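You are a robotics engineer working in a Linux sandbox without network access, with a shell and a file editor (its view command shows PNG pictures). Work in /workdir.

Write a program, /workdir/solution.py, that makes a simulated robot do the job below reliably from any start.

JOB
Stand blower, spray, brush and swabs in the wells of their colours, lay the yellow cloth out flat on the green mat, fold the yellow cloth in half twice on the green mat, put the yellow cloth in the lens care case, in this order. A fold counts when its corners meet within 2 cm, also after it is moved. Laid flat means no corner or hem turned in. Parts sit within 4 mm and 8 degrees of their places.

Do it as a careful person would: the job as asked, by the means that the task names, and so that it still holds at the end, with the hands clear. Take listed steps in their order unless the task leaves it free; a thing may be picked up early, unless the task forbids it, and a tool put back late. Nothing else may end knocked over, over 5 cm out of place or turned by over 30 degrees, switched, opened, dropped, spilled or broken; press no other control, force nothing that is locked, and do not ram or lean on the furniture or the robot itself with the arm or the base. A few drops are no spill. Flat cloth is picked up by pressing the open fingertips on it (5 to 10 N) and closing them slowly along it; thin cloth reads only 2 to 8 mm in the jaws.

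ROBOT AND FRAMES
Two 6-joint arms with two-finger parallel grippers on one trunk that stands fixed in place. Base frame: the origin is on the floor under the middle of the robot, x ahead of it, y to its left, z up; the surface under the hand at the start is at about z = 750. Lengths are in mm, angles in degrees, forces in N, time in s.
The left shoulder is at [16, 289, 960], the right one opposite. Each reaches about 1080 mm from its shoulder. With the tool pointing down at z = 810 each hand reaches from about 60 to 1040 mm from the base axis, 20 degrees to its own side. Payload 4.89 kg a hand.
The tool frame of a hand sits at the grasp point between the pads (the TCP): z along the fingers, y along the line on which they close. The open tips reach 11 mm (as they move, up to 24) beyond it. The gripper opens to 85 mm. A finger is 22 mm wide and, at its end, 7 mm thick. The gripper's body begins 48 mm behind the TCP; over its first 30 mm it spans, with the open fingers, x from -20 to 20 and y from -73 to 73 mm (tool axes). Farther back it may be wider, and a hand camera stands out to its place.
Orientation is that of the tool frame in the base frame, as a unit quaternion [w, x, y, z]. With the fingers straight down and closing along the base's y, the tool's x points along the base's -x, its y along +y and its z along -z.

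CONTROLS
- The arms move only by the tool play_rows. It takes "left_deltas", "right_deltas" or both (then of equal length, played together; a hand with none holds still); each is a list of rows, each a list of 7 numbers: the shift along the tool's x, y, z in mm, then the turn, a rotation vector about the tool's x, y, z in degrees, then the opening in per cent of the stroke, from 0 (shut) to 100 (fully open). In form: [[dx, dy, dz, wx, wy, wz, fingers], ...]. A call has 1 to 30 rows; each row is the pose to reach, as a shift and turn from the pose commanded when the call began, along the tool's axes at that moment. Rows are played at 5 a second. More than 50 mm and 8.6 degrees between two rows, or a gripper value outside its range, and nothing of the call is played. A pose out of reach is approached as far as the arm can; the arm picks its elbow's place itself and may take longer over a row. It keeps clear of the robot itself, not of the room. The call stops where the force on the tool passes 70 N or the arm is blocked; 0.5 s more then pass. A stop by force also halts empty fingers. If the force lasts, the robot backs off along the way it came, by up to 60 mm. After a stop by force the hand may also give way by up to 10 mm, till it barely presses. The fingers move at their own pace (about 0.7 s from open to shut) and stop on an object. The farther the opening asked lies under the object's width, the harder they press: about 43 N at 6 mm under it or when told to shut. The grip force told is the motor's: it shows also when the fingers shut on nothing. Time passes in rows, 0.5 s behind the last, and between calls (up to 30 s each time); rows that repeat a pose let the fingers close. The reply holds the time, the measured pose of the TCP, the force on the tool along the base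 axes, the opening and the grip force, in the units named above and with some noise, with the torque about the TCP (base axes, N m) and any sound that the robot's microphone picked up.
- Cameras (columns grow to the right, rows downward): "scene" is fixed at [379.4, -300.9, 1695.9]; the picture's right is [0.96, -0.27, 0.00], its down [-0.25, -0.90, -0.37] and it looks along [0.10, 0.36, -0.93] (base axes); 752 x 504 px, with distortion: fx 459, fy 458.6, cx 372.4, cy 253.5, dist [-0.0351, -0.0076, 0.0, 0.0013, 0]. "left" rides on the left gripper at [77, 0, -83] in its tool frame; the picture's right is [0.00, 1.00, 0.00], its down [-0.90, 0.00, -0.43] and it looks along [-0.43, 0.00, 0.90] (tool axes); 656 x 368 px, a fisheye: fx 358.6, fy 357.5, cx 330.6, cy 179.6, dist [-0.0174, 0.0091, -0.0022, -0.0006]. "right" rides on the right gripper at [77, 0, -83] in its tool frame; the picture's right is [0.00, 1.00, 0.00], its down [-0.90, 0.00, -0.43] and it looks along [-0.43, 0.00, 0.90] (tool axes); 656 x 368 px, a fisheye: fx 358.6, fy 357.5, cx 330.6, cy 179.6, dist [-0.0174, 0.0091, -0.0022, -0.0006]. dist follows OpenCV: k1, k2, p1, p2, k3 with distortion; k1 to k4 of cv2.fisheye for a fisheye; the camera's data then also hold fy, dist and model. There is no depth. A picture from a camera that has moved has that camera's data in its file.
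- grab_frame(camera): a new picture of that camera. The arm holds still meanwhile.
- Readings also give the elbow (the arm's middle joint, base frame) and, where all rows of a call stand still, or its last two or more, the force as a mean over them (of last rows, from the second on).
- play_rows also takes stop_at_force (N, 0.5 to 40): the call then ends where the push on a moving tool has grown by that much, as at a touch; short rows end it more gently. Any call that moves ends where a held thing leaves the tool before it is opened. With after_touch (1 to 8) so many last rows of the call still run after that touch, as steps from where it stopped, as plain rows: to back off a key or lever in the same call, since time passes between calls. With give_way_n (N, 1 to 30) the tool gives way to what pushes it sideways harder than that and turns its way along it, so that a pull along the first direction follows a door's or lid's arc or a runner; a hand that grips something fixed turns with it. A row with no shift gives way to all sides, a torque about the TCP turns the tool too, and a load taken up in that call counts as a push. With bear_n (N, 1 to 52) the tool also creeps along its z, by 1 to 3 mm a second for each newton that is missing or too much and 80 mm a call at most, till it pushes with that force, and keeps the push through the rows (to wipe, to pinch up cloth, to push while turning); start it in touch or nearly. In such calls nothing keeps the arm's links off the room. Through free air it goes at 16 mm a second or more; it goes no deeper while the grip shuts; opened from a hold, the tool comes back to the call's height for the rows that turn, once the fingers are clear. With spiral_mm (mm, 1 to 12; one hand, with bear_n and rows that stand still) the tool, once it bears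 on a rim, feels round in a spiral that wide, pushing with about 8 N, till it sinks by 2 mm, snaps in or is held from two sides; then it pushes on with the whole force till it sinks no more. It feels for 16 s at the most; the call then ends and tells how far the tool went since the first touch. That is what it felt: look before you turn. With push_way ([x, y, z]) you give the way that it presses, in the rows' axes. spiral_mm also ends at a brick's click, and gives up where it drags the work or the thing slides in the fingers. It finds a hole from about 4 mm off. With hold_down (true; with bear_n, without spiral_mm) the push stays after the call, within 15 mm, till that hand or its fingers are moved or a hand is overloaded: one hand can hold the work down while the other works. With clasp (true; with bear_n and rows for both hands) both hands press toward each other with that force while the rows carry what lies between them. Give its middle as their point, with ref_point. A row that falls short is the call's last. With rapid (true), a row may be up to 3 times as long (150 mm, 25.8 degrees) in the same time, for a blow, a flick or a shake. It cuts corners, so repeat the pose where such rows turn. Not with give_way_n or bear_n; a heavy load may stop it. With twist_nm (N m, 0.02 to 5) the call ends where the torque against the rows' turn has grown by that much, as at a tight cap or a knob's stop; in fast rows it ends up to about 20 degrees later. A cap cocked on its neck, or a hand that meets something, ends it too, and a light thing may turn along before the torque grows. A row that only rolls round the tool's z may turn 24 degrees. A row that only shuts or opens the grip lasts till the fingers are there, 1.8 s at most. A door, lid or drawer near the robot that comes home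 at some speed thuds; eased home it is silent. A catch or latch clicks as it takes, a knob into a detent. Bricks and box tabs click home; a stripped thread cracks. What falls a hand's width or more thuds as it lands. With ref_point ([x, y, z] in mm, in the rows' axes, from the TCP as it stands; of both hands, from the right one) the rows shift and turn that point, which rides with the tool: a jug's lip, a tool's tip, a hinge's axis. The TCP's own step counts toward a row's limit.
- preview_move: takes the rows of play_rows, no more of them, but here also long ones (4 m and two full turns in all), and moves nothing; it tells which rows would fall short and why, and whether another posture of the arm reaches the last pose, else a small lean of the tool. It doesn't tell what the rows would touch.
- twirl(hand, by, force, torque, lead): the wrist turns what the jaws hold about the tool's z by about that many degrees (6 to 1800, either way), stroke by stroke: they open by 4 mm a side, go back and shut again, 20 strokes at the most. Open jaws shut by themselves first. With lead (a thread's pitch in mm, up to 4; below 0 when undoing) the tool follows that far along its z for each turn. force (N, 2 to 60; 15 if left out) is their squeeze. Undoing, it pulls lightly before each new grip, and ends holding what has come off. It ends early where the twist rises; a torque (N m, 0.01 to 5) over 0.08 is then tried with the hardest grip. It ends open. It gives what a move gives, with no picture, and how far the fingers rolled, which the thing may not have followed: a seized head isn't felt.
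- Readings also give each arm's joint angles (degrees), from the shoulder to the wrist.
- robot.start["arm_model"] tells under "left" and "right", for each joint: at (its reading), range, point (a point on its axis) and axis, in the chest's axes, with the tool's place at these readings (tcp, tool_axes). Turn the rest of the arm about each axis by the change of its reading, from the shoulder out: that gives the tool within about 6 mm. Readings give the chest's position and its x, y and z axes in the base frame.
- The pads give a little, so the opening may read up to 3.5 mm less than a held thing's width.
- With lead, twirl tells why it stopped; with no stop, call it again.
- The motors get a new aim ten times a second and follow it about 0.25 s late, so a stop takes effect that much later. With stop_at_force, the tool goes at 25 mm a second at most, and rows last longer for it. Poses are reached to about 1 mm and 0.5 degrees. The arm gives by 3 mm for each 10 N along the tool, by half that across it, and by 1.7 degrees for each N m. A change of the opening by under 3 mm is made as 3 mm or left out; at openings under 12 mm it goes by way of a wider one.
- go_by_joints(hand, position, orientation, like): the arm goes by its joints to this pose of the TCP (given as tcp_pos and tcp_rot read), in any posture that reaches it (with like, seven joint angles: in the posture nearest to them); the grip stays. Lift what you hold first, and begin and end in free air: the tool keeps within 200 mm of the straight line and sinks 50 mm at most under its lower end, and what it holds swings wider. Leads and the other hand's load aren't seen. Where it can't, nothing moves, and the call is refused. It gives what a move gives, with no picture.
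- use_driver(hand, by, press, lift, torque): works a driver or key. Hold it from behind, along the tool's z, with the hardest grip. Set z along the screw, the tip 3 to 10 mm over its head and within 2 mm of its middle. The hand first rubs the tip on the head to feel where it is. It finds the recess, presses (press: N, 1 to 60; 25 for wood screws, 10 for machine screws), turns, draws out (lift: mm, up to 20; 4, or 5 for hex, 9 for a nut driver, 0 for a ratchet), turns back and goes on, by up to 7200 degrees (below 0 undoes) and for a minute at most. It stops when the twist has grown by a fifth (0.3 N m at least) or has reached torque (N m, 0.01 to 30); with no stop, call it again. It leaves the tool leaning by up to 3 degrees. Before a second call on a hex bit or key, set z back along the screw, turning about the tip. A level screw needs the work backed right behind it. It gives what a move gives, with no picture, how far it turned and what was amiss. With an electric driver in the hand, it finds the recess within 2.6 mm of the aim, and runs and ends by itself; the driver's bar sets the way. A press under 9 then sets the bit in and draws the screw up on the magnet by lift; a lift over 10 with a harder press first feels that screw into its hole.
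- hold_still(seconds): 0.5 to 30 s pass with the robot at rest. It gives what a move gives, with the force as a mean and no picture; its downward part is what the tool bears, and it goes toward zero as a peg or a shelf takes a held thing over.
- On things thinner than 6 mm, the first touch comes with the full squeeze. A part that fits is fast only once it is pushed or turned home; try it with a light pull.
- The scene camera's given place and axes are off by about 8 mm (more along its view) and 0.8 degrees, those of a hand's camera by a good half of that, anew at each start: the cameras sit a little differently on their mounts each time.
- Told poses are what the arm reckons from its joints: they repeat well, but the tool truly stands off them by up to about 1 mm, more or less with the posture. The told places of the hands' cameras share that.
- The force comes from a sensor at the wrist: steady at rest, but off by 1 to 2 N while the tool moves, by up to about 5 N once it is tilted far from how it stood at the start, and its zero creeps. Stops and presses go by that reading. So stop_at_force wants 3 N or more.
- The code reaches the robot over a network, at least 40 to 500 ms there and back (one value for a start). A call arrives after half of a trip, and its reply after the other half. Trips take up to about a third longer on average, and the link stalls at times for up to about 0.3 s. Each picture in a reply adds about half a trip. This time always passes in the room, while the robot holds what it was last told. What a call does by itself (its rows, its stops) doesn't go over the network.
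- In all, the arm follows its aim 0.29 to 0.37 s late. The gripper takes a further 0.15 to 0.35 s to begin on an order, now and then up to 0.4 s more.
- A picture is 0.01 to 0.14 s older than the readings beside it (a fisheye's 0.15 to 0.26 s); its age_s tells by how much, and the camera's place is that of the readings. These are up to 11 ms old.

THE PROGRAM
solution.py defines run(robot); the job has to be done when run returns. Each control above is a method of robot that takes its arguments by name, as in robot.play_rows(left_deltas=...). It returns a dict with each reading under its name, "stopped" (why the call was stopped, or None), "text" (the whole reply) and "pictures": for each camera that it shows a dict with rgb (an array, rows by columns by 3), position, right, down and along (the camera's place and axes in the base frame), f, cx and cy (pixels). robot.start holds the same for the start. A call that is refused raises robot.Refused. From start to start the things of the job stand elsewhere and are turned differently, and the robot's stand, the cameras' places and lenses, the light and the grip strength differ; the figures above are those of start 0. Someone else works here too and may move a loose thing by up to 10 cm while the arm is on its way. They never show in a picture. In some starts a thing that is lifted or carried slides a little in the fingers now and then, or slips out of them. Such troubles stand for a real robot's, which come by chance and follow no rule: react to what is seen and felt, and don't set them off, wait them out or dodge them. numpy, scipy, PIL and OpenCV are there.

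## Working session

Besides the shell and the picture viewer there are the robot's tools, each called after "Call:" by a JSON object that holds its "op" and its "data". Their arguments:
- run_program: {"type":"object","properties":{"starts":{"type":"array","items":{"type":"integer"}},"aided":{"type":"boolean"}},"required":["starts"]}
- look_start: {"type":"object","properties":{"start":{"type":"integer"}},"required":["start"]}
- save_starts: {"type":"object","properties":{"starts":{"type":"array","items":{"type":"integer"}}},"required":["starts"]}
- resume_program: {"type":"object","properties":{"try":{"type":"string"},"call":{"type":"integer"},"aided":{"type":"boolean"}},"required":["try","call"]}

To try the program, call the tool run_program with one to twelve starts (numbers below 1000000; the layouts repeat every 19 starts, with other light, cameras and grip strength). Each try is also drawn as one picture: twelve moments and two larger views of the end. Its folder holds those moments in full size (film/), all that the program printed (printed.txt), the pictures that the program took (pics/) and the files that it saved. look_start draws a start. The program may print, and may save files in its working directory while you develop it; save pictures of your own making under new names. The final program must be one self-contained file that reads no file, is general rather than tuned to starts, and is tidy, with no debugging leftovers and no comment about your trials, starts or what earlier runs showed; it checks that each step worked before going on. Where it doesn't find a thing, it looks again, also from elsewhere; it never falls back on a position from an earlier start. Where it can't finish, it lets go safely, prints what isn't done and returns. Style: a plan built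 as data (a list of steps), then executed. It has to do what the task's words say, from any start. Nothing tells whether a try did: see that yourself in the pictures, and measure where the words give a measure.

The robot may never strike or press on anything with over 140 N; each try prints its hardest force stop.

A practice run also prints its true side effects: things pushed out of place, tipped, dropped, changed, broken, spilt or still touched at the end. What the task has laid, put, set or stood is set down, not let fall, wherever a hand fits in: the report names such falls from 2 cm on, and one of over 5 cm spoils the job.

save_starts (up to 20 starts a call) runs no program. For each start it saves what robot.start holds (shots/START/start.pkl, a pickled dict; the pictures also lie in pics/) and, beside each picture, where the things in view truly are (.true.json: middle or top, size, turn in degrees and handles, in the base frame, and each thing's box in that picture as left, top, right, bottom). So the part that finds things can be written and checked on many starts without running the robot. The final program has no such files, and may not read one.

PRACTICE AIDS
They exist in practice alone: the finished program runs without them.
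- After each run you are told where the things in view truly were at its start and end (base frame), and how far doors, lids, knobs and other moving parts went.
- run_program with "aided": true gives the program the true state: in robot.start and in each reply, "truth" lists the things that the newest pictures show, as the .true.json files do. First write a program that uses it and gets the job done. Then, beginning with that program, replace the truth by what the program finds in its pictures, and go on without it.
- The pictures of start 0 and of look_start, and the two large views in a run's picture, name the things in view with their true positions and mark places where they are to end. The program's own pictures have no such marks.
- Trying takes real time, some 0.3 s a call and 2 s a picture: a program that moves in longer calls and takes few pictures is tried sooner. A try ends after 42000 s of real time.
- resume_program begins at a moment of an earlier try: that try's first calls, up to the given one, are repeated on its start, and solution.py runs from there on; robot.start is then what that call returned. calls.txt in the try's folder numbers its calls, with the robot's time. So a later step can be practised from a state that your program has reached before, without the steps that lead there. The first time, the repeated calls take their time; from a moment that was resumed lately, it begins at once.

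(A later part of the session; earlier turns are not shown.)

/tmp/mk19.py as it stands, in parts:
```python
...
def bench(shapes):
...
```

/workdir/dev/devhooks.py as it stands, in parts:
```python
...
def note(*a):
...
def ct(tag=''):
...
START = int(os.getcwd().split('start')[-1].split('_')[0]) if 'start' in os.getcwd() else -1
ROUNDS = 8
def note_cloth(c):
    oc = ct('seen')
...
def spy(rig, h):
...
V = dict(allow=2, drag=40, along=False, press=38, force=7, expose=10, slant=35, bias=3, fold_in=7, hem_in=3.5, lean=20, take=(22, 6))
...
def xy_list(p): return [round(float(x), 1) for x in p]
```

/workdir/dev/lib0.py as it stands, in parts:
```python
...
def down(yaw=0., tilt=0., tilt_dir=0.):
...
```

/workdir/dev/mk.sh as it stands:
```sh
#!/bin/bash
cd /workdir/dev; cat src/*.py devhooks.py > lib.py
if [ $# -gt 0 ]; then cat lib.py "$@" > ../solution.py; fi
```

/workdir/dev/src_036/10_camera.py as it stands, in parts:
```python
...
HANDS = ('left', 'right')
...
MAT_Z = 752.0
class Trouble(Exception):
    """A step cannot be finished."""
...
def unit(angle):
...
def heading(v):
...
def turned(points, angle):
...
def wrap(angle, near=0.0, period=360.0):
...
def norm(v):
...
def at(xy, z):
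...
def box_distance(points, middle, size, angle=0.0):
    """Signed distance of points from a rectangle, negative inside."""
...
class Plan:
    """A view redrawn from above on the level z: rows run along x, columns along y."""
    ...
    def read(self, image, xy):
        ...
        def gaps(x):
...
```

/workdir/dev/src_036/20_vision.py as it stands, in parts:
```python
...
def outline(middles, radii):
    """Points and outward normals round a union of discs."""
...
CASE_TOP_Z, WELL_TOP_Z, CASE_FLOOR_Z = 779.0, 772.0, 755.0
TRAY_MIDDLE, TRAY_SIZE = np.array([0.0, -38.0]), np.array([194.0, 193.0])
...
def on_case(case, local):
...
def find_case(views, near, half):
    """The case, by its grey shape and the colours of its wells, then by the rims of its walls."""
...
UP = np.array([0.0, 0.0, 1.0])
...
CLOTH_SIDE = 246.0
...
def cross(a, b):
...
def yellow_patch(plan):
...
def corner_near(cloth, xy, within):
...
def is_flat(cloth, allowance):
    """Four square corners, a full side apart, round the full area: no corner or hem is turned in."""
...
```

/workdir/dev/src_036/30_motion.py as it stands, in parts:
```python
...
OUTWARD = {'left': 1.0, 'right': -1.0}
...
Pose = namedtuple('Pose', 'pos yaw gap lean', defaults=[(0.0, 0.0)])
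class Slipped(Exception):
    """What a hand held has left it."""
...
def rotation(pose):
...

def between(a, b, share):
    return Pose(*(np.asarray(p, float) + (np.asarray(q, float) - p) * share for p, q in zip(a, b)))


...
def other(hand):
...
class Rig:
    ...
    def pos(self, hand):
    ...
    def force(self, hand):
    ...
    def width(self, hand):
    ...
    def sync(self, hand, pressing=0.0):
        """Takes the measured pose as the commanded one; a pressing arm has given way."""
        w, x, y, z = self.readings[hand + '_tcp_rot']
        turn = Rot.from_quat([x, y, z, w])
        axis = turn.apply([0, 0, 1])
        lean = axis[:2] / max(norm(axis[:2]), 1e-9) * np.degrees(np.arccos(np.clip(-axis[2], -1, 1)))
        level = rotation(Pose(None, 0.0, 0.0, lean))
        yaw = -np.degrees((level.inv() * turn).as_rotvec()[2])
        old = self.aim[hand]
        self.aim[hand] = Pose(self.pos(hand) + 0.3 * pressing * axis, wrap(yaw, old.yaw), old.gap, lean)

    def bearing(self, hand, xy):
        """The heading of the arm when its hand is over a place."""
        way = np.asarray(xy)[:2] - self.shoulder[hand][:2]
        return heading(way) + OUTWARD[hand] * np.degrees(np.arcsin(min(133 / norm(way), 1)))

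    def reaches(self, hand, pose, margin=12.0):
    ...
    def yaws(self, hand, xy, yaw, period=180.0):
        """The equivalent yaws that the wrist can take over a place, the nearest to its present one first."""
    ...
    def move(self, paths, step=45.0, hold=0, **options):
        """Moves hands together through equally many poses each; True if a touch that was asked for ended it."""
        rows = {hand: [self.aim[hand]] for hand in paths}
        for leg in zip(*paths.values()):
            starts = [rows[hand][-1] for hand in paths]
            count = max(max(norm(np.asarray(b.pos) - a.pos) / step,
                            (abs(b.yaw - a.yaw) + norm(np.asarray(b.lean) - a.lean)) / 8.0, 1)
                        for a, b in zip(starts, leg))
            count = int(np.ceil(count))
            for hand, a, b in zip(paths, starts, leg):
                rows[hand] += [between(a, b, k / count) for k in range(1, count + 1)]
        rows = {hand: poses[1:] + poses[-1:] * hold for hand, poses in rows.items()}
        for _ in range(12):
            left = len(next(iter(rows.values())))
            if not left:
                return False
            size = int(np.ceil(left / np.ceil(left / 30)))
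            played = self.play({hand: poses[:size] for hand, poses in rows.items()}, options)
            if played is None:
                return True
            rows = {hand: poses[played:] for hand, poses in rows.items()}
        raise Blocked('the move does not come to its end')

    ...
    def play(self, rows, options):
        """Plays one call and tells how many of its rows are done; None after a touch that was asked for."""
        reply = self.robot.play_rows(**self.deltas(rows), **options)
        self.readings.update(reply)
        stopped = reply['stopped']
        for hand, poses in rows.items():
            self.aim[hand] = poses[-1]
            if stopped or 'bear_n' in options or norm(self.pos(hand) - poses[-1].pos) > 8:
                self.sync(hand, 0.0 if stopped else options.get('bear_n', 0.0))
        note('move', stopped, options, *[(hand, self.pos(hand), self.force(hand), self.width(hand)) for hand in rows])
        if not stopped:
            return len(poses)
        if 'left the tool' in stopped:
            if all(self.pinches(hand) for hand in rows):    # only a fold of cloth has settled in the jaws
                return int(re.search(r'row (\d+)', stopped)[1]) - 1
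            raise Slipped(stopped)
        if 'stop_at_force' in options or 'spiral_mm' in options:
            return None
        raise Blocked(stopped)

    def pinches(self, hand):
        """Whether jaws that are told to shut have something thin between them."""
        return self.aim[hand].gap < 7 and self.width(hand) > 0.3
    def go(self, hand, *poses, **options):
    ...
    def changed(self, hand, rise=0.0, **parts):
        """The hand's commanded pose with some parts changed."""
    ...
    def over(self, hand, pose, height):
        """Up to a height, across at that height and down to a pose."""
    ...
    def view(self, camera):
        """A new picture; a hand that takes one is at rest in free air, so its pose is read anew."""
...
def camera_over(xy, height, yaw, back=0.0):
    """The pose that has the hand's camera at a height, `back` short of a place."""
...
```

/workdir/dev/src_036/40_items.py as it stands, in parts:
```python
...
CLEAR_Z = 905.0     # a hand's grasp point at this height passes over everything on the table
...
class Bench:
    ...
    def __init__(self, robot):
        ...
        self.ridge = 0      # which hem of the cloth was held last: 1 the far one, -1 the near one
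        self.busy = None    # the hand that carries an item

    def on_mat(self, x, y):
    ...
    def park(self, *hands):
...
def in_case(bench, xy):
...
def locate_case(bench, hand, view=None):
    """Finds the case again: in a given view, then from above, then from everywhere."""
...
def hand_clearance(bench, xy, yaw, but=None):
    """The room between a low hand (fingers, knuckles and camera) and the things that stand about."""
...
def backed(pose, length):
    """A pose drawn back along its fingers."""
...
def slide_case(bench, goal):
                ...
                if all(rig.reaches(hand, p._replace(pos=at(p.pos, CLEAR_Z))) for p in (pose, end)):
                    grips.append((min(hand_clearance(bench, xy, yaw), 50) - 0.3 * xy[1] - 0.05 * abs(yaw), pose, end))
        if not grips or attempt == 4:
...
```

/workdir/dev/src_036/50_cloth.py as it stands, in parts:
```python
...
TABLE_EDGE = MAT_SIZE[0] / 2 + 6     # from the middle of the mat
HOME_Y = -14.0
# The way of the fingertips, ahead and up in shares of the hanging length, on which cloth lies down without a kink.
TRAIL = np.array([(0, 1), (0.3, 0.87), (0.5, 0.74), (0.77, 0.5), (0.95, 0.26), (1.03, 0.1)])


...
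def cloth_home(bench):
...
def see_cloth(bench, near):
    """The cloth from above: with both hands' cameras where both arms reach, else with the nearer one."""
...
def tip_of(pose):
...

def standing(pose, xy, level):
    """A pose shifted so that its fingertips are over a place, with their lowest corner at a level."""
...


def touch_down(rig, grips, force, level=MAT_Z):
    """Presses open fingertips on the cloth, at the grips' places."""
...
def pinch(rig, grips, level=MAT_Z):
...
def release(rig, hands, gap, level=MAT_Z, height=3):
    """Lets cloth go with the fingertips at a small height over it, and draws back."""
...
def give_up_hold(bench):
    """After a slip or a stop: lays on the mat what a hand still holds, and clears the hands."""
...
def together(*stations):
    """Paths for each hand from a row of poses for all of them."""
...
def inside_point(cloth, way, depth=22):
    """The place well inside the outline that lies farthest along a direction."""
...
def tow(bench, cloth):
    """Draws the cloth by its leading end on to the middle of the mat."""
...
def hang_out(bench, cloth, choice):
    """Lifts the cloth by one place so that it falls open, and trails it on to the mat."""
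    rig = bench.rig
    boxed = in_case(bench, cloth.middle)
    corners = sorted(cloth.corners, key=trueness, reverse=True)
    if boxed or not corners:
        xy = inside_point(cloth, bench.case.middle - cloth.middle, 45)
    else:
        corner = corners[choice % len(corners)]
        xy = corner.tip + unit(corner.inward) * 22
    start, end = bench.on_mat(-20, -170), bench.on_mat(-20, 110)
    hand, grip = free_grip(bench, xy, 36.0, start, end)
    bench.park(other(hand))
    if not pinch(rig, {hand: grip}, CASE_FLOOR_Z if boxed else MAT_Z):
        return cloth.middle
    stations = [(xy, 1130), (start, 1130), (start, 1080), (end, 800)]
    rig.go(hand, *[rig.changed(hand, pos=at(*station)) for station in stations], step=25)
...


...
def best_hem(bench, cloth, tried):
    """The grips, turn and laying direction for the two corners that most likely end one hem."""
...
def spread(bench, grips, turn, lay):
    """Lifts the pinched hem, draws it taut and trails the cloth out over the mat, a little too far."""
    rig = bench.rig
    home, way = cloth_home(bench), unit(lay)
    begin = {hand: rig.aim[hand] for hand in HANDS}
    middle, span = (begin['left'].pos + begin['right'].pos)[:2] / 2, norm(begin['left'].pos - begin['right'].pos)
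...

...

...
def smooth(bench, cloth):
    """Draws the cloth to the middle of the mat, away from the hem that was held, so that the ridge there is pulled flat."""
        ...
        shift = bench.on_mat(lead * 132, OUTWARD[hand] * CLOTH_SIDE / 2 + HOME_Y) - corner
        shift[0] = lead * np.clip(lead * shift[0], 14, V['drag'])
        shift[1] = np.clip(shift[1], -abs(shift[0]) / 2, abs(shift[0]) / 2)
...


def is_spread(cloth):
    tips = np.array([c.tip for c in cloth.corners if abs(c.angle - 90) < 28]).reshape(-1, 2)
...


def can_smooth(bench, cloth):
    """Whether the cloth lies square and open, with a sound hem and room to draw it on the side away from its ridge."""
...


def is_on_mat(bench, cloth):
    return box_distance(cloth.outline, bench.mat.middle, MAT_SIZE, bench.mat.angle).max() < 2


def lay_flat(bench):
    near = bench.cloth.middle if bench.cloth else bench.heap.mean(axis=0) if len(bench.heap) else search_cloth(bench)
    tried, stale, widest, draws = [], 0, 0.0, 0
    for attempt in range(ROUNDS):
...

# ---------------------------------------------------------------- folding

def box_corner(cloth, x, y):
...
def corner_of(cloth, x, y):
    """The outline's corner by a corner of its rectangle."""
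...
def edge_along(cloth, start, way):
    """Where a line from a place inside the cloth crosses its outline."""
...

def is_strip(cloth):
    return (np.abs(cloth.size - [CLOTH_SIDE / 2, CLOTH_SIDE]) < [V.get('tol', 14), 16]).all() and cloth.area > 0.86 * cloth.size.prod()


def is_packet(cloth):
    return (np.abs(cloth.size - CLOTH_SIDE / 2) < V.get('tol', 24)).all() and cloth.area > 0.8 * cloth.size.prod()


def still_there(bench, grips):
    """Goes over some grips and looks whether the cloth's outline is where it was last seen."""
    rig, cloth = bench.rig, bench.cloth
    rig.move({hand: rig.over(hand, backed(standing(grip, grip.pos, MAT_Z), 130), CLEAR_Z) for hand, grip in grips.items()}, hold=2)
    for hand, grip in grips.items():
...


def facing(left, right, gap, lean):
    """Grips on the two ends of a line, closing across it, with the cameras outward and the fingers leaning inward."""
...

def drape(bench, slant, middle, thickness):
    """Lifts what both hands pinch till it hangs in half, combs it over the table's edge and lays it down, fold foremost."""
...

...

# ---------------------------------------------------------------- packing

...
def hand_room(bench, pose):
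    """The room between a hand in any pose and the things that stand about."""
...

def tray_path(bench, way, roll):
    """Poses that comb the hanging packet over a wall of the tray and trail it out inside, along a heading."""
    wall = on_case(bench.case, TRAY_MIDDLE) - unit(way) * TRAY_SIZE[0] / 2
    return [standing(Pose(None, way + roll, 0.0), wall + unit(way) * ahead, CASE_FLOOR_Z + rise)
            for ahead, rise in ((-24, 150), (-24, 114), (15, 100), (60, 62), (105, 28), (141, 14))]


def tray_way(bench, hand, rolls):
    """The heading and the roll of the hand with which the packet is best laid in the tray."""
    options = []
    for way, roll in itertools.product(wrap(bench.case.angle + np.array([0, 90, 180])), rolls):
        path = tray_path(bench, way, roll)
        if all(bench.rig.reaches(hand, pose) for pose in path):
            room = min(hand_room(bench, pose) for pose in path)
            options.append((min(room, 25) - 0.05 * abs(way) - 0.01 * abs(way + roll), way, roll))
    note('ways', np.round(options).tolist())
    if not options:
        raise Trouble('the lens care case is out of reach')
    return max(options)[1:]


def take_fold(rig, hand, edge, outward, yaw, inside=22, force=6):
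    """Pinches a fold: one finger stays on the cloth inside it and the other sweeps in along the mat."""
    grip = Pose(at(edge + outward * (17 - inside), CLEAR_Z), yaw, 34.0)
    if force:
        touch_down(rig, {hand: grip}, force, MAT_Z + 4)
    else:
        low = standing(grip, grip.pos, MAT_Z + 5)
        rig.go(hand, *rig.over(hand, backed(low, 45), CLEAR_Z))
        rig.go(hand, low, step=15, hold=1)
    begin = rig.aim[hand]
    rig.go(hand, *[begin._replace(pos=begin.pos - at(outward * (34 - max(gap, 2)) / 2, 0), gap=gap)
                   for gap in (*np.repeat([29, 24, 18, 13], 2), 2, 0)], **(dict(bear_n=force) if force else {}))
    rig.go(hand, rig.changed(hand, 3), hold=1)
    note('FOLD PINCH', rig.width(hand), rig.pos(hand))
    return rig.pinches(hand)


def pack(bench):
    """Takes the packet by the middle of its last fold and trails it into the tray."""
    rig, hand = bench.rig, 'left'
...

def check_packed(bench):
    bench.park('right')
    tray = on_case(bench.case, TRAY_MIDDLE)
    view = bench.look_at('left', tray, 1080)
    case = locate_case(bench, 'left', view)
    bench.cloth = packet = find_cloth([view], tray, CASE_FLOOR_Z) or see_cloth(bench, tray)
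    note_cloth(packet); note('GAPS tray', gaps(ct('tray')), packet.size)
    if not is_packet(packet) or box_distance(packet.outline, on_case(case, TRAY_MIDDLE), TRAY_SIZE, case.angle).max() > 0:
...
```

View /tmp/m.jpg

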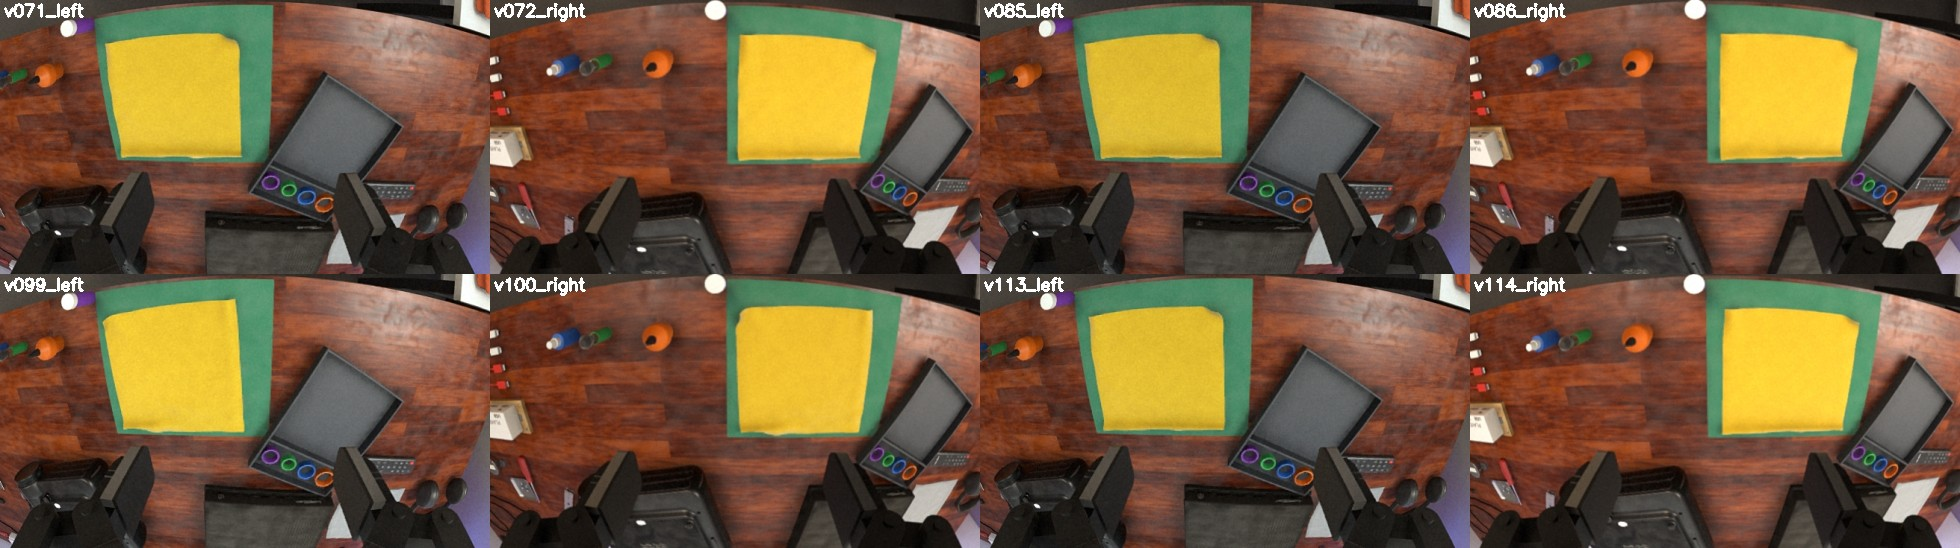

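```bash
cd /workdir/dev; python3 - <<'EOF'
import re
p='src/30_motion.py'; s=open(p).read()
s=s.replace('''def between(a, b, share):''','''def pose_at(pos, turn, like):
    """A place and a rotation as a pose, with the gap of another and the yaw that is nearest to its own."""
    axis = turn.apply([0, 0, 1])
    lean = axis[:2] / max(norm(axis[:2]), 1e-9) * np.degrees(np.arccos(np.clip(-axis[2], -1, 1)))
    yaw = -np.degrees((rotation(Pose(None, 0.0, 0.0, lean)).inv() * turn).as_rotvec()[2])
    return Pose(pos, wrap(yaw, like.yaw), like.gap, lean)


def between(a, b, share):''')
a=s.index("        axis = turn.apply([0, 0, 1])\n        lean = axis"); b=s.index("    def bearing(")
s=s[:a]+"        self.aim[hand] = pose_at(self.pos(hand) + turn.apply([0, 0, 0.3 * pressing]), turn, self.aim[hand])\n\n"+s[b:]
open(p,'w').write(s)

p='src/40_items.py'; s=open(p).read()
s=s.replace("        self.busy = None    # the hand that carries an item\n","        self.own_corners = []   # where the corners of the folded cloth lie\n        self.busy = None    # the hand that carries something\n")
s=s.replace("""                    grips.append((min(hand_clearance(bench, xy, yaw), 50) - 0.3 * xy[1] - 0.05 * abs(yaw), pose, end))""",
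"""                    crowding = max(24 - norm(bench.cloth.outline - xy).min(), 0) if bench.cloth else 0
                    grips.append((min(hand_clearance(bench, xy, yaw), 50) - 0.3 * xy[1] - 0.05 * abs(yaw) - 10 * crowding, pose, end))""")
open(p,'w').write(s)

p='src/50_cloth.py'; s=open(p).read()
s=s.replace('''def standing(pose, xy, level):''','''def with_tips_at(pose, place):
    return pose._replace(pos=pose.pos + place - tip_of(pose))


def standing(pose, xy, level):''')
s=s.replace('''    boxed = in_case(bench, cloth.middle)
    corners = sorted(cloth.corners, key=trueness, reverse=True)
    if boxed or not corners:
        xy = inside_point(cloth, bench.case.middle - cloth.middle, 45)
    else:
        corner = corners[choice % len(corners)]
        xy = corner.tip + unit(corner.inward) * 22
''','''    tray = on_case(bench.case, TRAY_MIDDLE)
    places = [corner.tip + unit(corner.inward) * 22 for corner in sorted(cloth.corners, key=trueness, reverse=True)]
    places = [xy for xy in places if abs(box_distance(xy, tray, TRAY_SIZE, bench.case.angle)) > 28]
    xy = places[choice % len(places)] if places else inside_point(cloth, tray - cloth.middle, 45)
''')
s=s.replace("CASE_FLOOR_Z if boxed else MAT_Z):\n        return cloth.middle\n","CASE_FLOOR_Z if in_case(bench, xy) else MAT_Z):\n        return cloth.middle\n    bench.own_corners = []\n")
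s=s.replace("    home, way = cloth_home(bench), unit(lay)\n","    home, way, bench.own_corners = cloth_home(bench), unit(lay), []\n")
a=s.index("        shift[0] = lead * np.clip"); b=s.index("def is_spread(")
s=s[:a]+'''        shift[0] = lead * np.clip(lead * shift[0], 14, 28)
        shift[1] = np.clip(shift[1], -abs(shift[0]) / 2, abs(shift[0]) / 2)
        place = corner - turned([lead * 14, OUTWARD[hand] * 28], cloth.angle)
        grips[hand], ends[hand] = Pose(at(place, CLEAR_Z), cloth.angle, 24.0), place + shift
        note('DRAW', hand, corner, shift)
    touch_down(rig, grips, 7)
    rig.move({hand: [rig.changed(hand, pos=at(ends[hand], rig.aim[hand].pos[2]))] for hand in HANDS}, step=2.5, hold=1, bear_n=7)
    rig.move({hand: [rig.changed(hand, 45)] for hand in HANDS}, step=20)


def curled_corners(cloth):
    """The corners of an open cloth's rectangle that its outline falls short of."""
    tips = [box_corner(cloth, x, y) for x in (-1, 1) for y in (-1, 1)]
    return [tip for tip in tips if is_open(cloth) and not is_square(cloth, tip) and norm(cloth.outline - tip).min() < 26]


def dab(bench, cloth, tip):
    """Strokes a corner that stands up outward and presses it down."""
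    rig, inward = bench.rig, heading(cloth.middle - tip)
    hand = HANDS[int(tip[1] < cloth.middle[1])]
    bench.park(other(hand))
    yaw = max(rig.yaws(hand, tip, inward + 90), key=lambda yaw: min(hand_clearance(bench, tip, yaw), 30))
    start, end = (standing(Pose(None, yaw, 0.0), tip + unit(inward) * depth, MAT_Z + rise) for depth, rise in ((44, 8), (11, 5)))
    rig.go(hand, *rig.over(hand, backed(start, 30), CLEAR_Z))
    rig.go(hand, start, end, step=10, hold=1)
    rig.go(hand, end, hold=4, bear_n=4)
    note('DAB', rig.pos(hand), rig.force(hand))
    rig.go(hand, rig.changed(hand, 45), step=20)


'''+s[b:]
a=s.index("def can_smooth("); b=s.index("def is_on_mat(")
s=s[:a]+'''def is_open(cloth):
    return is_spread(cloth) and cloth.area > 0.92 * CLOTH_SIDE ** 2


def is_square(cloth, tip, allowance=0):
    corner = corner_near(cloth, tip, 22)
    return corner is not None and abs(corner.angle - 90) < 13 + allowance


def can_smooth(bench, cloth):
    """Whether the cloth lies square and open, with a sound hem and room to draw it on the side away from its ridge."""
    lead = -bench.ridge
    return (is_open(cloth) and abs(cloth.angle - bench.mat.angle) < 25
            and all(is_square(cloth, box_corner(cloth, lead, side), 4) for side in (-1, 1))
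            and norm(corner_of(cloth, lead, 1) - corner_of(cloth, lead, -1)) > CLOTH_SIDE - 12
            and (turned(cloth.outline - bench.mat.middle, -bench.mat.angle)[:, 0] * lead).max() < 131)


'''+s[b:]
a=s.index("    tried, stale, widest, draws = [], 0, 0.0, 0"); b=s.index("# ---------------------------------------------------------------- folding")
s=s[:a]+'''    tried, stale, widest, draws, dabs = [], 0, 0.0, 0, 1
    for attempt in range(FLAT_ROUNDS):
        cloth = see_cloth(bench, near)
        to_smooth = draws > 0 and can_smooth(bench, cloth)
        curled = curled_corners(cloth) if dabs else []
        if is_flat(cloth, 0 if to_smooth or curled else np.clip(1.5 * (attempt - 4), 0, 9)) and is_on_mat(bench, cloth):
            return
        stale, widest = (0, cloth.area) if cloth.area > 1.04 * widest else (stale + 1, widest)
        near = cloth_home(bench)
        own = [corner for xy in bench.own_corners if (corner := corner_near(cloth, xy, 50))]
        cloth = cloth._replace(corners=own or cloth.corners)
        try:
            if in_case(bench, cloth.middle):
                near = hang_out(bench, cloth, attempt)
            elif norm(cloth.outline.mean(axis=0) - near) > 110:
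                near = tow(bench, cloth)
            elif to_smooth and (draws > 1 or not curled):
                draws, stale = draws - 1, stale - 1
                smooth(bench, cloth)
            elif curled:
                dabs, stale = dabs - 1, stale - 1
                for tip in curled:
                    dab(bench, cloth, tip)
            elif (stale < 4 or is_spread(cloth)) and (hem := best_hem(bench, cloth, tried)):
                _, grips, turn, lay, ends = hem
                tried = tried[-1:] + [ends]
                if pinch(bench.rig, grips):
                    spread(bench, grips, turn, lay)
                    tried, draws, dabs = [], 2, 1
            else:
                near, stale, widest = hang_out(bench, cloth, attempt), 0, 0.0
        except (Slipped, Blocked) as mishap:
            note('MISHAP', mishap)
            give_up_hold(bench)
    raise Trouble('the yellow cloth does not lie flat')


'''+s[b:]
s=s.replace("HOME_Y = -14.0\n","HOME_Y = -14.0\nFLAT_ROUNDS = 16\nTWO_LAYERS = 3.0     # what the jaws read at least when they pinch two layers\n")
a=s.index("def is_strip("); b=s.index("def still_there(")
s=s[:a]+'''def is_strip(cloth):
    return (np.abs(cloth.size - [CLOTH_SIDE / 2, CLOTH_SIDE]) < V['tol1']).all() and cloth.area > 0.88 * cloth.size.prod()


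def is_packet(cloth):
    return (np.abs(cloth.size - CLOTH_SIDE / 2) < V['tol2']).all() and cloth.area > 0.85 * cloth.size.prod()


'''+s[b:]
s=s.replace('''    """Goes over some grips and looks whether the cloth's outline is where it was last seen."""
    rig, cloth = bench.rig, bench.cloth
''','''    """Goes over some grips and looks whether the cloth's outline is where it was last seen; gives the last view if so."""
    rig, cloth = bench.rig, bench.cloth
''').replace("            return False\n    return True\n\n\ndef facing","            return None\n    return plan.view\n\n\ndef facing")
a=s.index("def drape("); b=s.index("# ---------------------------------------------------------------- packing")
s=s[:a]+'''def drape(bench, slant, middle, low, roll):
    """Lifts what both hands pinch till it hangs in half, lowers it past the table's edge and draws it on to the mat."""
    rig = bench.rig
    begin = {hand: rig.aim[hand] for hand in HANDS}
    left, right = (tip_of(begin[hand])[:2] for hand in HANDS)
    turn, square = heading(left - right) - 90, bench.mat.angle

    def holding(xy, rise, angle, roll=0.0):
        swing = Rot.from_rotvec(at(unit(angle + 90), 0) * roll, degrees=True) * Rot.from_euler('z', angle - turn, degrees=True)
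        half = unit(angle + 90) * norm(left - right) / 2
        return {hand: with_tips_at(pose_at(pose.pos, swing * rotation(pose), pose), at(xy + OUTWARD[hand] * half, MAT_Z + rise))
                for hand, pose in begin.items()}

    end = middle + unit(square + slant) * 44
    run = (end - bench.on_mat(25 - TABLE_EDGE, 0)) @ unit(square) / unit(slant / 2)[0]
    bend = end - unit(square + slant / 2) * run
    out = bend - unit(square) * 65
    rig.move(together(holding((left + right) / 2, 135, turn), holding(out, 135, square)), step=22, hold=2)
    note('GAPS hanging', gaps(ct('hanging')), [rig.width(h) for h in HANDS])
    if not all(rig.pinches(hand) for hand in HANDS):
        raise Slipped('the yellow cloth')
    arc = [holding(bend + unit(square + slant * share / 2) * run * share, low, square + slant * share, roll * share)
           for share in np.linspace(0, 1, 5)]
    rig.move(together(holding(out, low, square), *arc), step=13, hold=1)
    spy(rig, 'right'); note('GAPS held', gaps(ct('held')), [rig.width(h) for h in HANDS])
    release(rig, HANDS, 16, height=low * 0.65)
    return see_cloth(bench, middle)


def fold_once(bench):
    """Drapes the cloth from the middles of its side hems and lays it slanted, so that both arms reach across it."""
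    for gap in (40.0, 46.0, 52.0, 42.0):
        cloth = bench.cloth
        if not is_flat(cloth, 14):
            raise Spoiled
        middles = []
        for hand in HANDS:
            near, far = (corner_of(cloth, x, OUTWARD[hand]) for x in (-1, 1))
            ahead = bench.ridge * (CLOTH_SIDE - norm(far - near)) / 2
            middles.append((near + far) / 2 + turned([ahead, -OUTWARD[hand] * 16], cloth.angle))
        grips = facing(*middles, gap, 0)
        note('MIDDLES', middles)
        if still_there(bench, grips) and pinch(bench.rig, grips):
            break
        see_cloth(bench, cloth.middle)
    else:
        raise Spoiled
    middle, slant = bench.on_mat(0, -4), 35
    strip = drape(bench, slant, middle, 10, 0)
    bench.own_corners = [middle + turned([-CLOTH_SIDE / 4, y * CLOTH_SIDE / 2], bench.mat.angle + slant) for y in (-1, 1)]
    note('GAPS fold1', gaps(ct('fold1')), strip.size, strip.angle, strip.area / strip.size.prod())
    if not is_strip(strip):
        raise Spoiled


def crease_ends(strip):
    """The places on the strip's fold and on its hem between which it is folded again."""
    left, right = corner_of(strip, -1, 1), corner_of(strip, -1, -1)
    angle = heading(left - right) - 90
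    middle = (left + right) / 2 + unit(angle) * 60
    return edge_along(strip, middle, unit(angle)), edge_along(strip, middle, -unit(angle))


def take_strip(rig, grips):
    """Lifts the fold into a tent, which raises the lower hem too, and pinches both hems under its ridge."""
    if not pinch(rig, {'left': grips['left']}):
        return False
    low = rig.aim['left']
    across = unit(heading(grips['left'].pos - grips['right'].pos))
    for rise, deeper in ((60, 0), (66, 3), (72, 6)):
        back = 112 - np.sqrt(112 ** 2 - rise ** 2)
        rig.go('left', standing(low, tip_of(low)[:2] - across * back, MAT_Z + rise), step=10, hold=1)
        if pinch(rig, {'right': grips['right']._replace(pos=grips['right'].pos + at(across * deeper, 0))}):
            spy(rig, 'right'); ct('hem pinched')
            if rig.width('right') > TWO_LAYERS:
                return True
            release(rig, ['right'], 40)
    rig.go('left', low, step=10)
    release(rig, ['left'], 40)
    return False


def draw_taut(rig):
    """Brings the pinched crease level and stretches it."""
    fold, hem = (tip_of(rig.aim[hand]) for hand in HANDS)
    across = unit(heading(fold - hem))

    def holding(span):
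        return {hand: with_tips_at(rig.changed(hand, lean=across * lean), at(fold[:2] - across * back, MAT_Z + 70))
                for hand, lean, back in (('left', -23, 0), ('right', 2, span))}

    rig.move(together(holding(norm(fold - hem))), step=10, hold=1)
    rig.move(together(holding(norm(fold - hem) + 36)), step=2, stop_at_force=3)
    span = norm(tip_of(rig.aim['left']) - tip_of(rig.aim['right'])) - 2
    rig.aim.update({hand: with_tips_at(rig.aim[hand], tip_of(rig.aim[hand])) for hand in HANDS})
    rig.move(together(holding(span)))
    note('TAUT2', norm(fold - hem), span, [rig.width(h) for h in HANDS]); spy(rig, 'right'); ct('taut')


def fold_again(bench):
    """Drapes the strip from the middles of its fold and of its hems."""
    for gap, inside in ((40.0, 15), (44.0, 17), (48.0, 14), (40.0, 19)):
        strip = bench.cloth
        if not is_strip(strip):
            raise Spoiled
        fold, hem = crease_ends(strip)
        across = unit(heading(fold - hem))
        grips = facing(fold - across * inside, hem + across * 16, gap, 25)
        note('ENDS', fold, hem)
        if still_there(bench, grips) and take_strip(bench.rig, grips):
            break
        see_cloth(bench, strip.middle)
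    else:
        raise Spoiled
    draw_taut(bench.rig)
    middle = bench.on_mat(-25, HOME_Y)
    packet = drape(bench, 0, middle, 17, V['roll'])
    bench.own_corners = [middle - turned([CLOTH_SIDE / 4] * 2, bench.mat.angle)]
    note('GAPS fold2', gaps(ct('fold2')), packet.size, packet.area / packet.size.prod()); peer(bench)
    if not is_packet(packet):
        raise Spoiled


'''+s[b:]
s=s.replace("    rig.aim.update({hand: with_tips_at(rig.aim[hand], tip_of(rig.aim[hand])) for hand in HANDS})\n","")
a=s.index("def tray_path("); b=s.index("def check_packed(")
s=s[:a]+'''def tray_path(bench, way, roll):
    """Poses that comb the hanging packet over a wall of the tray and trail it out inside, along a heading."""
    wall = on_case(bench.case, TRAY_MIDDLE) - unit(way) * TRAY_SIZE[0] / 2
    yaw = wrap(way + roll, bench.rig.bearing('left', wall))
    return [standing(Pose(None, yaw, 0.0), wall + unit(way) * ahead, CASE_FLOOR_Z + rise)
            for ahead, rise in ((-26, 222), (-26, 104), (0, 102), (30, 96), (55, 78), (72, 55), (90, 32), (144, 14))]


def tray_way(bench):
    """The heading and the roll of the left hand with which the packet is best laid in the tray."""
    options = []
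    for way, roll in itertools.product(wrap(bench.case.angle + np.array([0, 90, 180]), 20), (-90, 90)):
        path = tray_path(bench, way, roll)
        if all(bench.rig.reaches('left', pose) for pose in path):
            room = min(hand_room(bench, pose) for pose in path)
            options.append((min(room, 20) - 0.08 * abs(way - 20) - 0.02 * abs(path[0].yaw) - V['flip'] * roll / 90, way, roll))
    note('ways', np.round(options).tolist())
    if not options:
        raise Trouble('the lens care case is out of reach')
    return max(options)[1:]


def fold_seen(view, near, outward):
    """The middle of the packet's thick fold, from a view along it."""
    plan = Plan(view, near, 50, MAT_Z + 9)
    offsets = plan.xy[yellow_patch(plan)] - near
    aside = cross(outward, offsets)
    return near + outward * np.median([(offsets[np.abs(aside - t) < 1] @ outward).max(initial=-20) for t in range(-14, 15, 4)])


def scoop(rig, hand, pin, outward):
    """Takes a fold with all its layers: one finger pins the cloth inside it, the other rolls it up and gets under it."""
    def rocked(gap, rock):
        pose = Pose(np.zeros(3), heading(outward) - 90, gap, outward * rock)
        return with_tips_at(pose, pin + at(outward * unit(rock)[0], unit(rock)[1]) * (max(gap, 3) / 2 + 7))

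    first = rocked(32.0, -8)
    rig.go(hand, backed(first, 25), backed(first, 5), step=20, hold=1)
    rig.go(hand, rig.aim[hand], hold=5, bear_n=6)
    pin = pin + UP * (rig.aim[hand].pos[2] - first.pos[2])
    with contextlib.suppress(Slipped):
        for stage in ([(26, -9), (20, -10), (20, -10)], [(20, 5), (17, 20), (14, 35)], [(11.9, 33), (11.9, 0)], [(0, 0)]):
            rig.go(hand, *[rocked(*station) for station in stage], hold=1, bear_n=6)
        rig.go(hand, rig.changed(hand, 12), hold=2)
    note('SCOOP', rig.width(hand), pin); spy(rig, hand); ct('scooped')
    return rig.aim[hand].gap < 7 and rig.width(hand) > TWO_LAYERS


def pack(bench):
    """Takes the packet by the middle of its last fold and trails it into the tray."""
    rig, hand = bench.rig, 'left'
    bench.park(other(hand))
    locate_case(bench, hand)
    tray_way(bench)
    for inside in (29, 31, 27, 33):
        packet = bench.cloth
        if not is_packet(packet):
            raise Spoiled
        bench.park(other(hand))
        outward = unit(packet.angle)
        edge = edge_along(packet, packet.middle, outward)
        if view := still_there(bench, {hand: Pose(at(edge + unit(packet.angle + 90) * 25, CLEAR_Z), packet.angle - 90, 32.0)}):
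            note('CREASE', edge, fold_seen(view, edge, outward))
            if scoop(rig, hand, at(fold_seen(view, edge, outward) - outward * inside, MAT_Z + 7), outward):
                break
            release(rig, [hand], 30, height=6)
        see_cloth(bench, packet.middle)
    else:
        raise Spoiled
    begin, bench.busy = rig.aim[hand]._replace(lean=(0.0, 0.0)), hand
    rig.go(hand, *[standing(begin, begin.pos[:2] - outward * back, MAT_Z + rise) for back, rise in ((5, 35), (30, 90), (45, 225))],
           step=20, hold=1)
    spy(rig, hand); note('GAPS hang', gaps(ct('hang')), rig.width(hand))
    for looks in (True, False):
        way, roll = tray_way(bench)
        path = tray_path(bench, way, roll)
        rig.go(hand, path[0], step=25, hold=2)
        if looks:
            bench.case = find_case([rig.view(hand), rig.view('scene')], bench.case.middle, 130) or bench.case
    rig.go(hand, path[1], step=20, hold=1)
    rig.go(hand, *path[2:], step=12, hold=1); spy(rig, hand); note('GAPS laid', gaps(ct('laid')), rig.force(hand), rig.width(hand), way, roll)
    bench.busy = None
    release(rig, [hand], 16, CASE_FLOOR_Z, 8)
    bench.own_corners = [on_case(bench.case, TRAY_MIDDLE) + turned([-CLOTH_SIDE / 4, np.sign(roll) * CLOTH_SIDE / 4], way)]
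    check_packed(bench)


'''+s[b:]
s=s.replace("note('GAPS tray', gaps(ct('tray')), packet.size)","note('GAPS tray', gaps(ct('tray')), packet.size, packet.area / packet.size.prod())")
open(p,'w').write(s)

p='devhooks.py'; s=open(p).read()
s=s.replace("ROUNDS = 8\n","")
s=re.sub(r"V = dict\(.*\)\n","V = dict(tol1=[13, 14], tol2=22, roll=0, flip=3, peer=False)\n",s)
s+='''
def peer(b, level=MAT_Z):
    if not V['peer']: return
    rig = b.rig; xy = b.own_corners[0]; b.park('left')
    for yaw in (0, 90):
        pose = camera_over(xy, level + 135, yaw, 125)
        if rig.reaches('right', pose): rig.go('right', *rig.over('right', pose, 830), hold=2); rig.view('right'); note('PEER', xy_list(xy), yaw)
'''
open(p,'w').write(s)
EOF
grep -n "V\[\|V.get\|ROUNDS" src/*.py | cut -c1-140; sed -n '/^def box_distance/,/^$/p;/^def wrap/,/^$/p;/^def at(/,/^$/p' src/10_camera.py
```

```text
src/50_cloth.py:7:FLAT_ROUNDS = 16
src/50_cloth.py:336:    for attempt in range(FLAT_ROUNDS):
src/50_cloth.py:394:    return (np.abs(cloth.size - [CLOTH_SIDE / 2, CLOTH_SIDE]) < V['tol1']).all() and cloth.area > 0.88 * cloth.size.prod
src/50_cloth.py:398:    return (np.abs(cloth.size - CLOTH_SIDE / 2) < V['tol2']).all() and cloth.area > 0.85 * cloth.size.prod()
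src/50_cloth.py:539:    packet = drape(bench, 0, middle, 17, V['roll'])
src/50_cloth.py:575:            options.append((min(room, 20) - 0.08 * abs(way - 20) - 0.02 * abs(path[0].yaw) - V['flip'] * roll / 90, way,
def wrap(angle, near=0.0, period=360.0):
    return (angle - near + period / 2) % period - period / 2 + near

def at(xy, z):
    return np.array([xy[0], xy[1], z], float)

def box_distance(points, middle, size, angle=0.0):
    """Signed distance of points from a rectangle, negative inside."""
    q = np.abs(turned(np.asarray(points) - middle, -angle)) - np.asarray(size) / 2
    return norm(np.maximum(q, 0)) + np.minimum(q.max(axis=-1), 0)
```

```bash
cd /workdir/dev; cat it.py; cd ../runs; ls -d 024*; for s in 155 159; do echo == $s; grep -vE "move None|view " 024_start$s/log.txt | sed 's/array//g; s/  */ /g; s/\.0\b//g' | cut -c1-200 | head -50; done
```

```text
# it.py RUN START [from to]: per view, true place of the held/nearest item relative to the hand
import pickle,glob,sys,numpy as np,os
run,s=sys.argv[1:3]; lo,hi=(int(sys.argv[3]),int(sys.argv[4])) if len(sys.argv)>3 else (0,9999)
names={'orange air blower':(-68,98.3),'blue spray bottle':(-18,98.3),'green lens brush':(27,98.3),'purple swab tube':(71,98.3)}
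for f in sorted(glob.glob(f'/workdir/runs/{run}_start{s}/v*.pkl')):
    n=int(os.path.basename(f)[1:].split('_')[0])
    if not lo<=n<=hi: continue
    d=pickle.load(open(f,'rb')); cam=f.split('_')[-1][:-4]
    if cam=='scene' or not d['truth']: continue
    pos=d['aim'][cam][0]
    T={t['name']:t for t in d['truth'] if 'centre' in t}
    out=f"{n} {cam[0]} {pos.round().astype(int).tolist()} y{d['aim'][cam][1]:.0f} w{d['gap']:.1f}"
    c=T.get('lens care case')
    if c: out+=f" case {c['centre'][:2]} {c['yaw']:.0f}"
    for k in names:
        if k in T and (np.linalg.norm(np.array(T[k]['centre'])[:2]-pos[:2])<35 or T[k]['tilt']>6):
            out+=f" | {k.split()[1]} d{(np.array(T[k]['centre'])-pos).round().astype(int).tolist()} t{T[k]['tilt']} z{T[k]['foot_top_z']}"
    print(out)
024_start152
024_start153
024_start154
024_start155
024_start156
024_start157
024_start159
024_start160
024_start162
024_start164
024_start168
024_start170
== 155
[0 0|0] V {'flat': 'S', 'draw': 'close', 'allow': 2, 'fold1': 'arc', 'inside': 18, 'slant': 18, 'over': 14, 'dig': 0, 'lean2': None, 'more': 20, 'open': 40, 'pack': 'F', 'spot': 42, 'over2': 17, 'tol'
[11 13.2|81] mounts {'left': ([ 0.74, 1.05, -6.63, -0.04, 0.05, 0.11]), 'right': ([ 2.88, 0.28, -5.86, -0.8 , -0.43, -0.34]), 'scene': ([-3.39, 6.34, 10.28, -0.08, 0.23, -0.63])} 1071 0.61
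[11 13.2|88] case [793.92 278.58 92.36] 2.59 1.26
[11 13.2|102] item blower [ 615.18 -124.02] 0.54
[11 13.2|122] item spray [ 660.18 -202.02] 0.8
[11 13.2|141] item brush [ 683.18 -359.02] 0.69
[11 13.2|157] item swabs [ 646.18 -422.02] 0.75
[11 13.2|159] DONE look over the table
[11 13.2|159] STATE 0
[14 40.1|218] item blower [ 616.86 -124.16] 0.4
[14 40.1|219] stands blower 0.2 [0.2 0.45] 0.89
[16 41.8|226] item blower [ 616.99 -124.06] 0.48
[16 41.8|226] stands blower 0.25 [0.25 0.6 ] 0.89
[21 52.4|262] slid blower 4 0.87
[21 52.4|263] well [793.75 278.6 92.25 0.81] [-0.1 -0.24] 0.7
[23 57|283] move stopped in row 10 (left hand): the force on the tool changed by as much as was asked; the commanded pose now lies on the row's line, as far along as the tool got {'stop_at_force': 5} 
[23 57|283] depth 13
[27 62.9|302] case [793.54 279.14 92.36] 1.7 0.63
[27 62.9|302] stands blower 1.17 [0.35 0.14] 0.83
[27 62.9|302] DONE stand the blower in its well
[27 62.9|302] STATE 1
[29 66.8|315] item spray [ 659.46 -202.01] 0.87
[29 66.8|315] stands spray 0.98 [ 0.52 -0.47] 0.93
[31 68.4|321] item spray [ 660.1 -202.56] 0.93
[31 68.4|321] stands spray 0.68 [ 0.76 -0.45] 0.94
[36 79.5|361] slid spray 0 0.97
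[36 79.5|361] well [793.79 278.46 92.15 0.83] [-0.05 -0.08] 0.72
[38 84|378] move stopped in row 11 (left hand): the force on the tool changed by as much as was asked; the commanded pose now lies on the row's line, as far along as the tool got {'stop_at_force': 5} 
[38 84|378] depth 14.7
[42 89.5|397] case [793.67 278.81 92.2 ] 2.29 0.83
[42 89.5|397] stands spray 1.6 [0.1 0.44] 0.94
[42 89.5|397] DONE stand the spray in its well
[42 89.5|397] STATE 2
[45 97.2|419] cloth gap 5.12
[50 111.2|547] PINCH [1.9] [1.9]
[56 123.8|653] item brush [ 684.54 -360.13] 0.87
[56 123.8|653] stands brush 2.08 [-0.73 0.44] 0.88
[58 125.5|659] item brush [ 685.92 -358.88] 0.85
[58 125.5|659] stands brush 1 [-0.39 0.08] 0.88
[63 139.7|706] move stopped in row 12 (right hand): the force on the tool changed by as much as was asked; the commanded pose now lies on the row's line, as far along as the tool got {'stop_at_force':
[68 151.5|743] item brush [642.18 -2.02] 0.86
[68 151.5|744] stands brush 0.17 [-0.09 0.05] 0.79
[70 153.1|750] item brush [640.88 -2.47] 0.86
[70 153.1|751] stands brush 0.03 [0.02 0.01] 0.84
[74 162.7|787] move stopped in row 11 (left hand): the held thing left the tool; the commanded pose is now the measured one {} ('left', ([713.3, 220.5, 912.9]), ([-0.2, 0.9, 0.2]), 14.9)
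[74 162.7|787] MISHAP stopped in row 11 (left hand): the held thing left the tool; the commanded pose is now the measured one
[86 182.1|855] case [793.63 278.75 92.34] 2.54 0.74
[91 191.7|890] fits [(1.06, 0.87, ([705., 156., 765.]), ([0.99, 0.1 , 0.05])), (1.05, 0.86, ([705., 156., 765.]), ([0.99, 0.1 , 0.04])), (0.86, 0.84, ([751., 160., 769.]), ([-0.99, -0.09, -0.09]))]
[91 191.7|890] SIGHT Sight(foot=([704.63, 156.16, 764.93]), axis=([0.99, 0.1 , 0.05])) 87.37
[92 194.2|898] rooms -2.65 39.25
== 159
[0 0|0] V {'flat': 'S', 'draw': 'close', 'allow': 2, 'fold1': 'arc', 'inside': 18, 'slant': 18, 'over': 17, 'dig': 0, 'lean2': 0, 'more': 0, 'open': 24, 'pack': 'A', 'spot': 42, 'over2': 17, 'tol': 36
[11 15.6|108] mounts {'left': ([ 1.8 , 0.02, -3.1 , -0.43, -0.13, 0.38]), 'right': ([-5.86, -0.85, 4.95, -0.26, 0.49, 0.57]), 'scene': ([ 5.72, -2.53, -1.32, -0.56, -0.68, 0.37])} 1089 0.51
[11 15.6|118] case [563.83 177.29 340.95] 2.88 1.03
[11 15.6|128] item blower [ 471.76 -236.53] 0.58
[11 15.6|135] item spray [ 474.76 -469.53] 0.68
[11 15.6|143] item brush [ 465.76 -299.53] 0.8
[11 15.6|149] item swabs [ 518.76 -339.53] 0.69
[11 15.6|149] DONE look over the table
[11 15.6|149] STATE 0
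[14 42|213] item blower [ 469.26 -235.27] 0.6
[14 42|213] stands blower 1.48 [-0.56 0.74] 0.87
[16 44.3|221] item blower [ 471.67 -236.48] 0.65
[16 44.3|221] stands blower 1.22 [-0.69 1.01] 0.84
[21 56.9|265] slid blower 4 0.59
[23 64.3|290] move stopped in row 12 (right hand): the force on the tool changed by as much as was asked; the commanded pose now lies on the row's line, as far along as the tool got {'stop_at_force': 
[27 70.4|309] item blower [492.76 -48.53] 0.56
[27 70.4|309] stands blower 0.41 [-0.28 0.46] 0.92
[29 72.5|316] item blower [492.65 -47.95] 0.73
[29 72.5|316] stands blower 0.22 [-0.33 0.36] 0.89
[34 84.1|356] slid blower 4 0.59
[36 91.2|382] move stopped in row 11 (right hand): the force on the tool changed by as much as was asked; the commanded pose now lies on the row's line, as far along as the tool got {'stop_at_force': 
[40 97.4|403] item blower [492.76 -47.53] 0.63
[40 97.4|403] stands blower 0.34 [-0.25 0.34] 0.91
[42 99.5|411] item blower [489.7 -48.5] 0.73
[42 99.5|411] stands blower 0.48 [-0.05 0.49] 0.89
[47 111.2|448] slid blower 3 0.58
[49 118.5|472] move stopped in row 12 (right hand): the force on the tool changed by as much as was asked; the commanded pose now lies on the row's line, as far along as the tool got {'stop_at_force':
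[53 124.4|489] item blower [492.76 -47.53] 0.56
[53 124.4|490] stands blower 0.26 [-0.09 0.27] 0.92
[55 126.7|497] item blower [490.73 -47.26] 0.74
[55 126.7|497] stands blower 0.51 [-0.27 0.43] 0.89
[60 138.5|539] slid blower 2 0.58
[62 145.8|563] move stopped in row 12 (right hand): the force on the tool changed by as much as was asked; the commanded pose now lies on the row's line, as far along as the tool got {'stop_at_force':
[64 149.8|574] TROUBLE the blower does not stand in its well Traceback (most recent call last):
 File "solution.py", line 2369, in g
 f(b)
 ~^^^
 File "solution.py", line 1322, in stand_item
 raise Trouble(f'the {item.name} does not stand in its well')
<run_path>.Trouble: the blower does not stand in its well

[70 160.2|597] DONE stand the blower in its well
[70 160.2|597] STATE 1
[73 165.7|613] item spray [ 474.21 -467.55] 0.79
[73 165.7|613] stands spray 1.99 [-0.67 2.1 ] 0.86
[75 168|620] item spray [ 473.78 -467.52] 0.82
[75 168|620] stands spray 1.22 [-0.9 1.37] 0.87
[81 184.3|679] slid spray 2 0.95
[81 184.3|679] well [562.92 177.06 -19.24 0.38] [ 0.31 -0.05] 0.71
[83 188.9|696] move stopped in row 6 (right hand): the force on the tool changed by as much as was asked; the commanded pose now lies on the row's line, as far along as the tool got {'stop_at_force': 
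```

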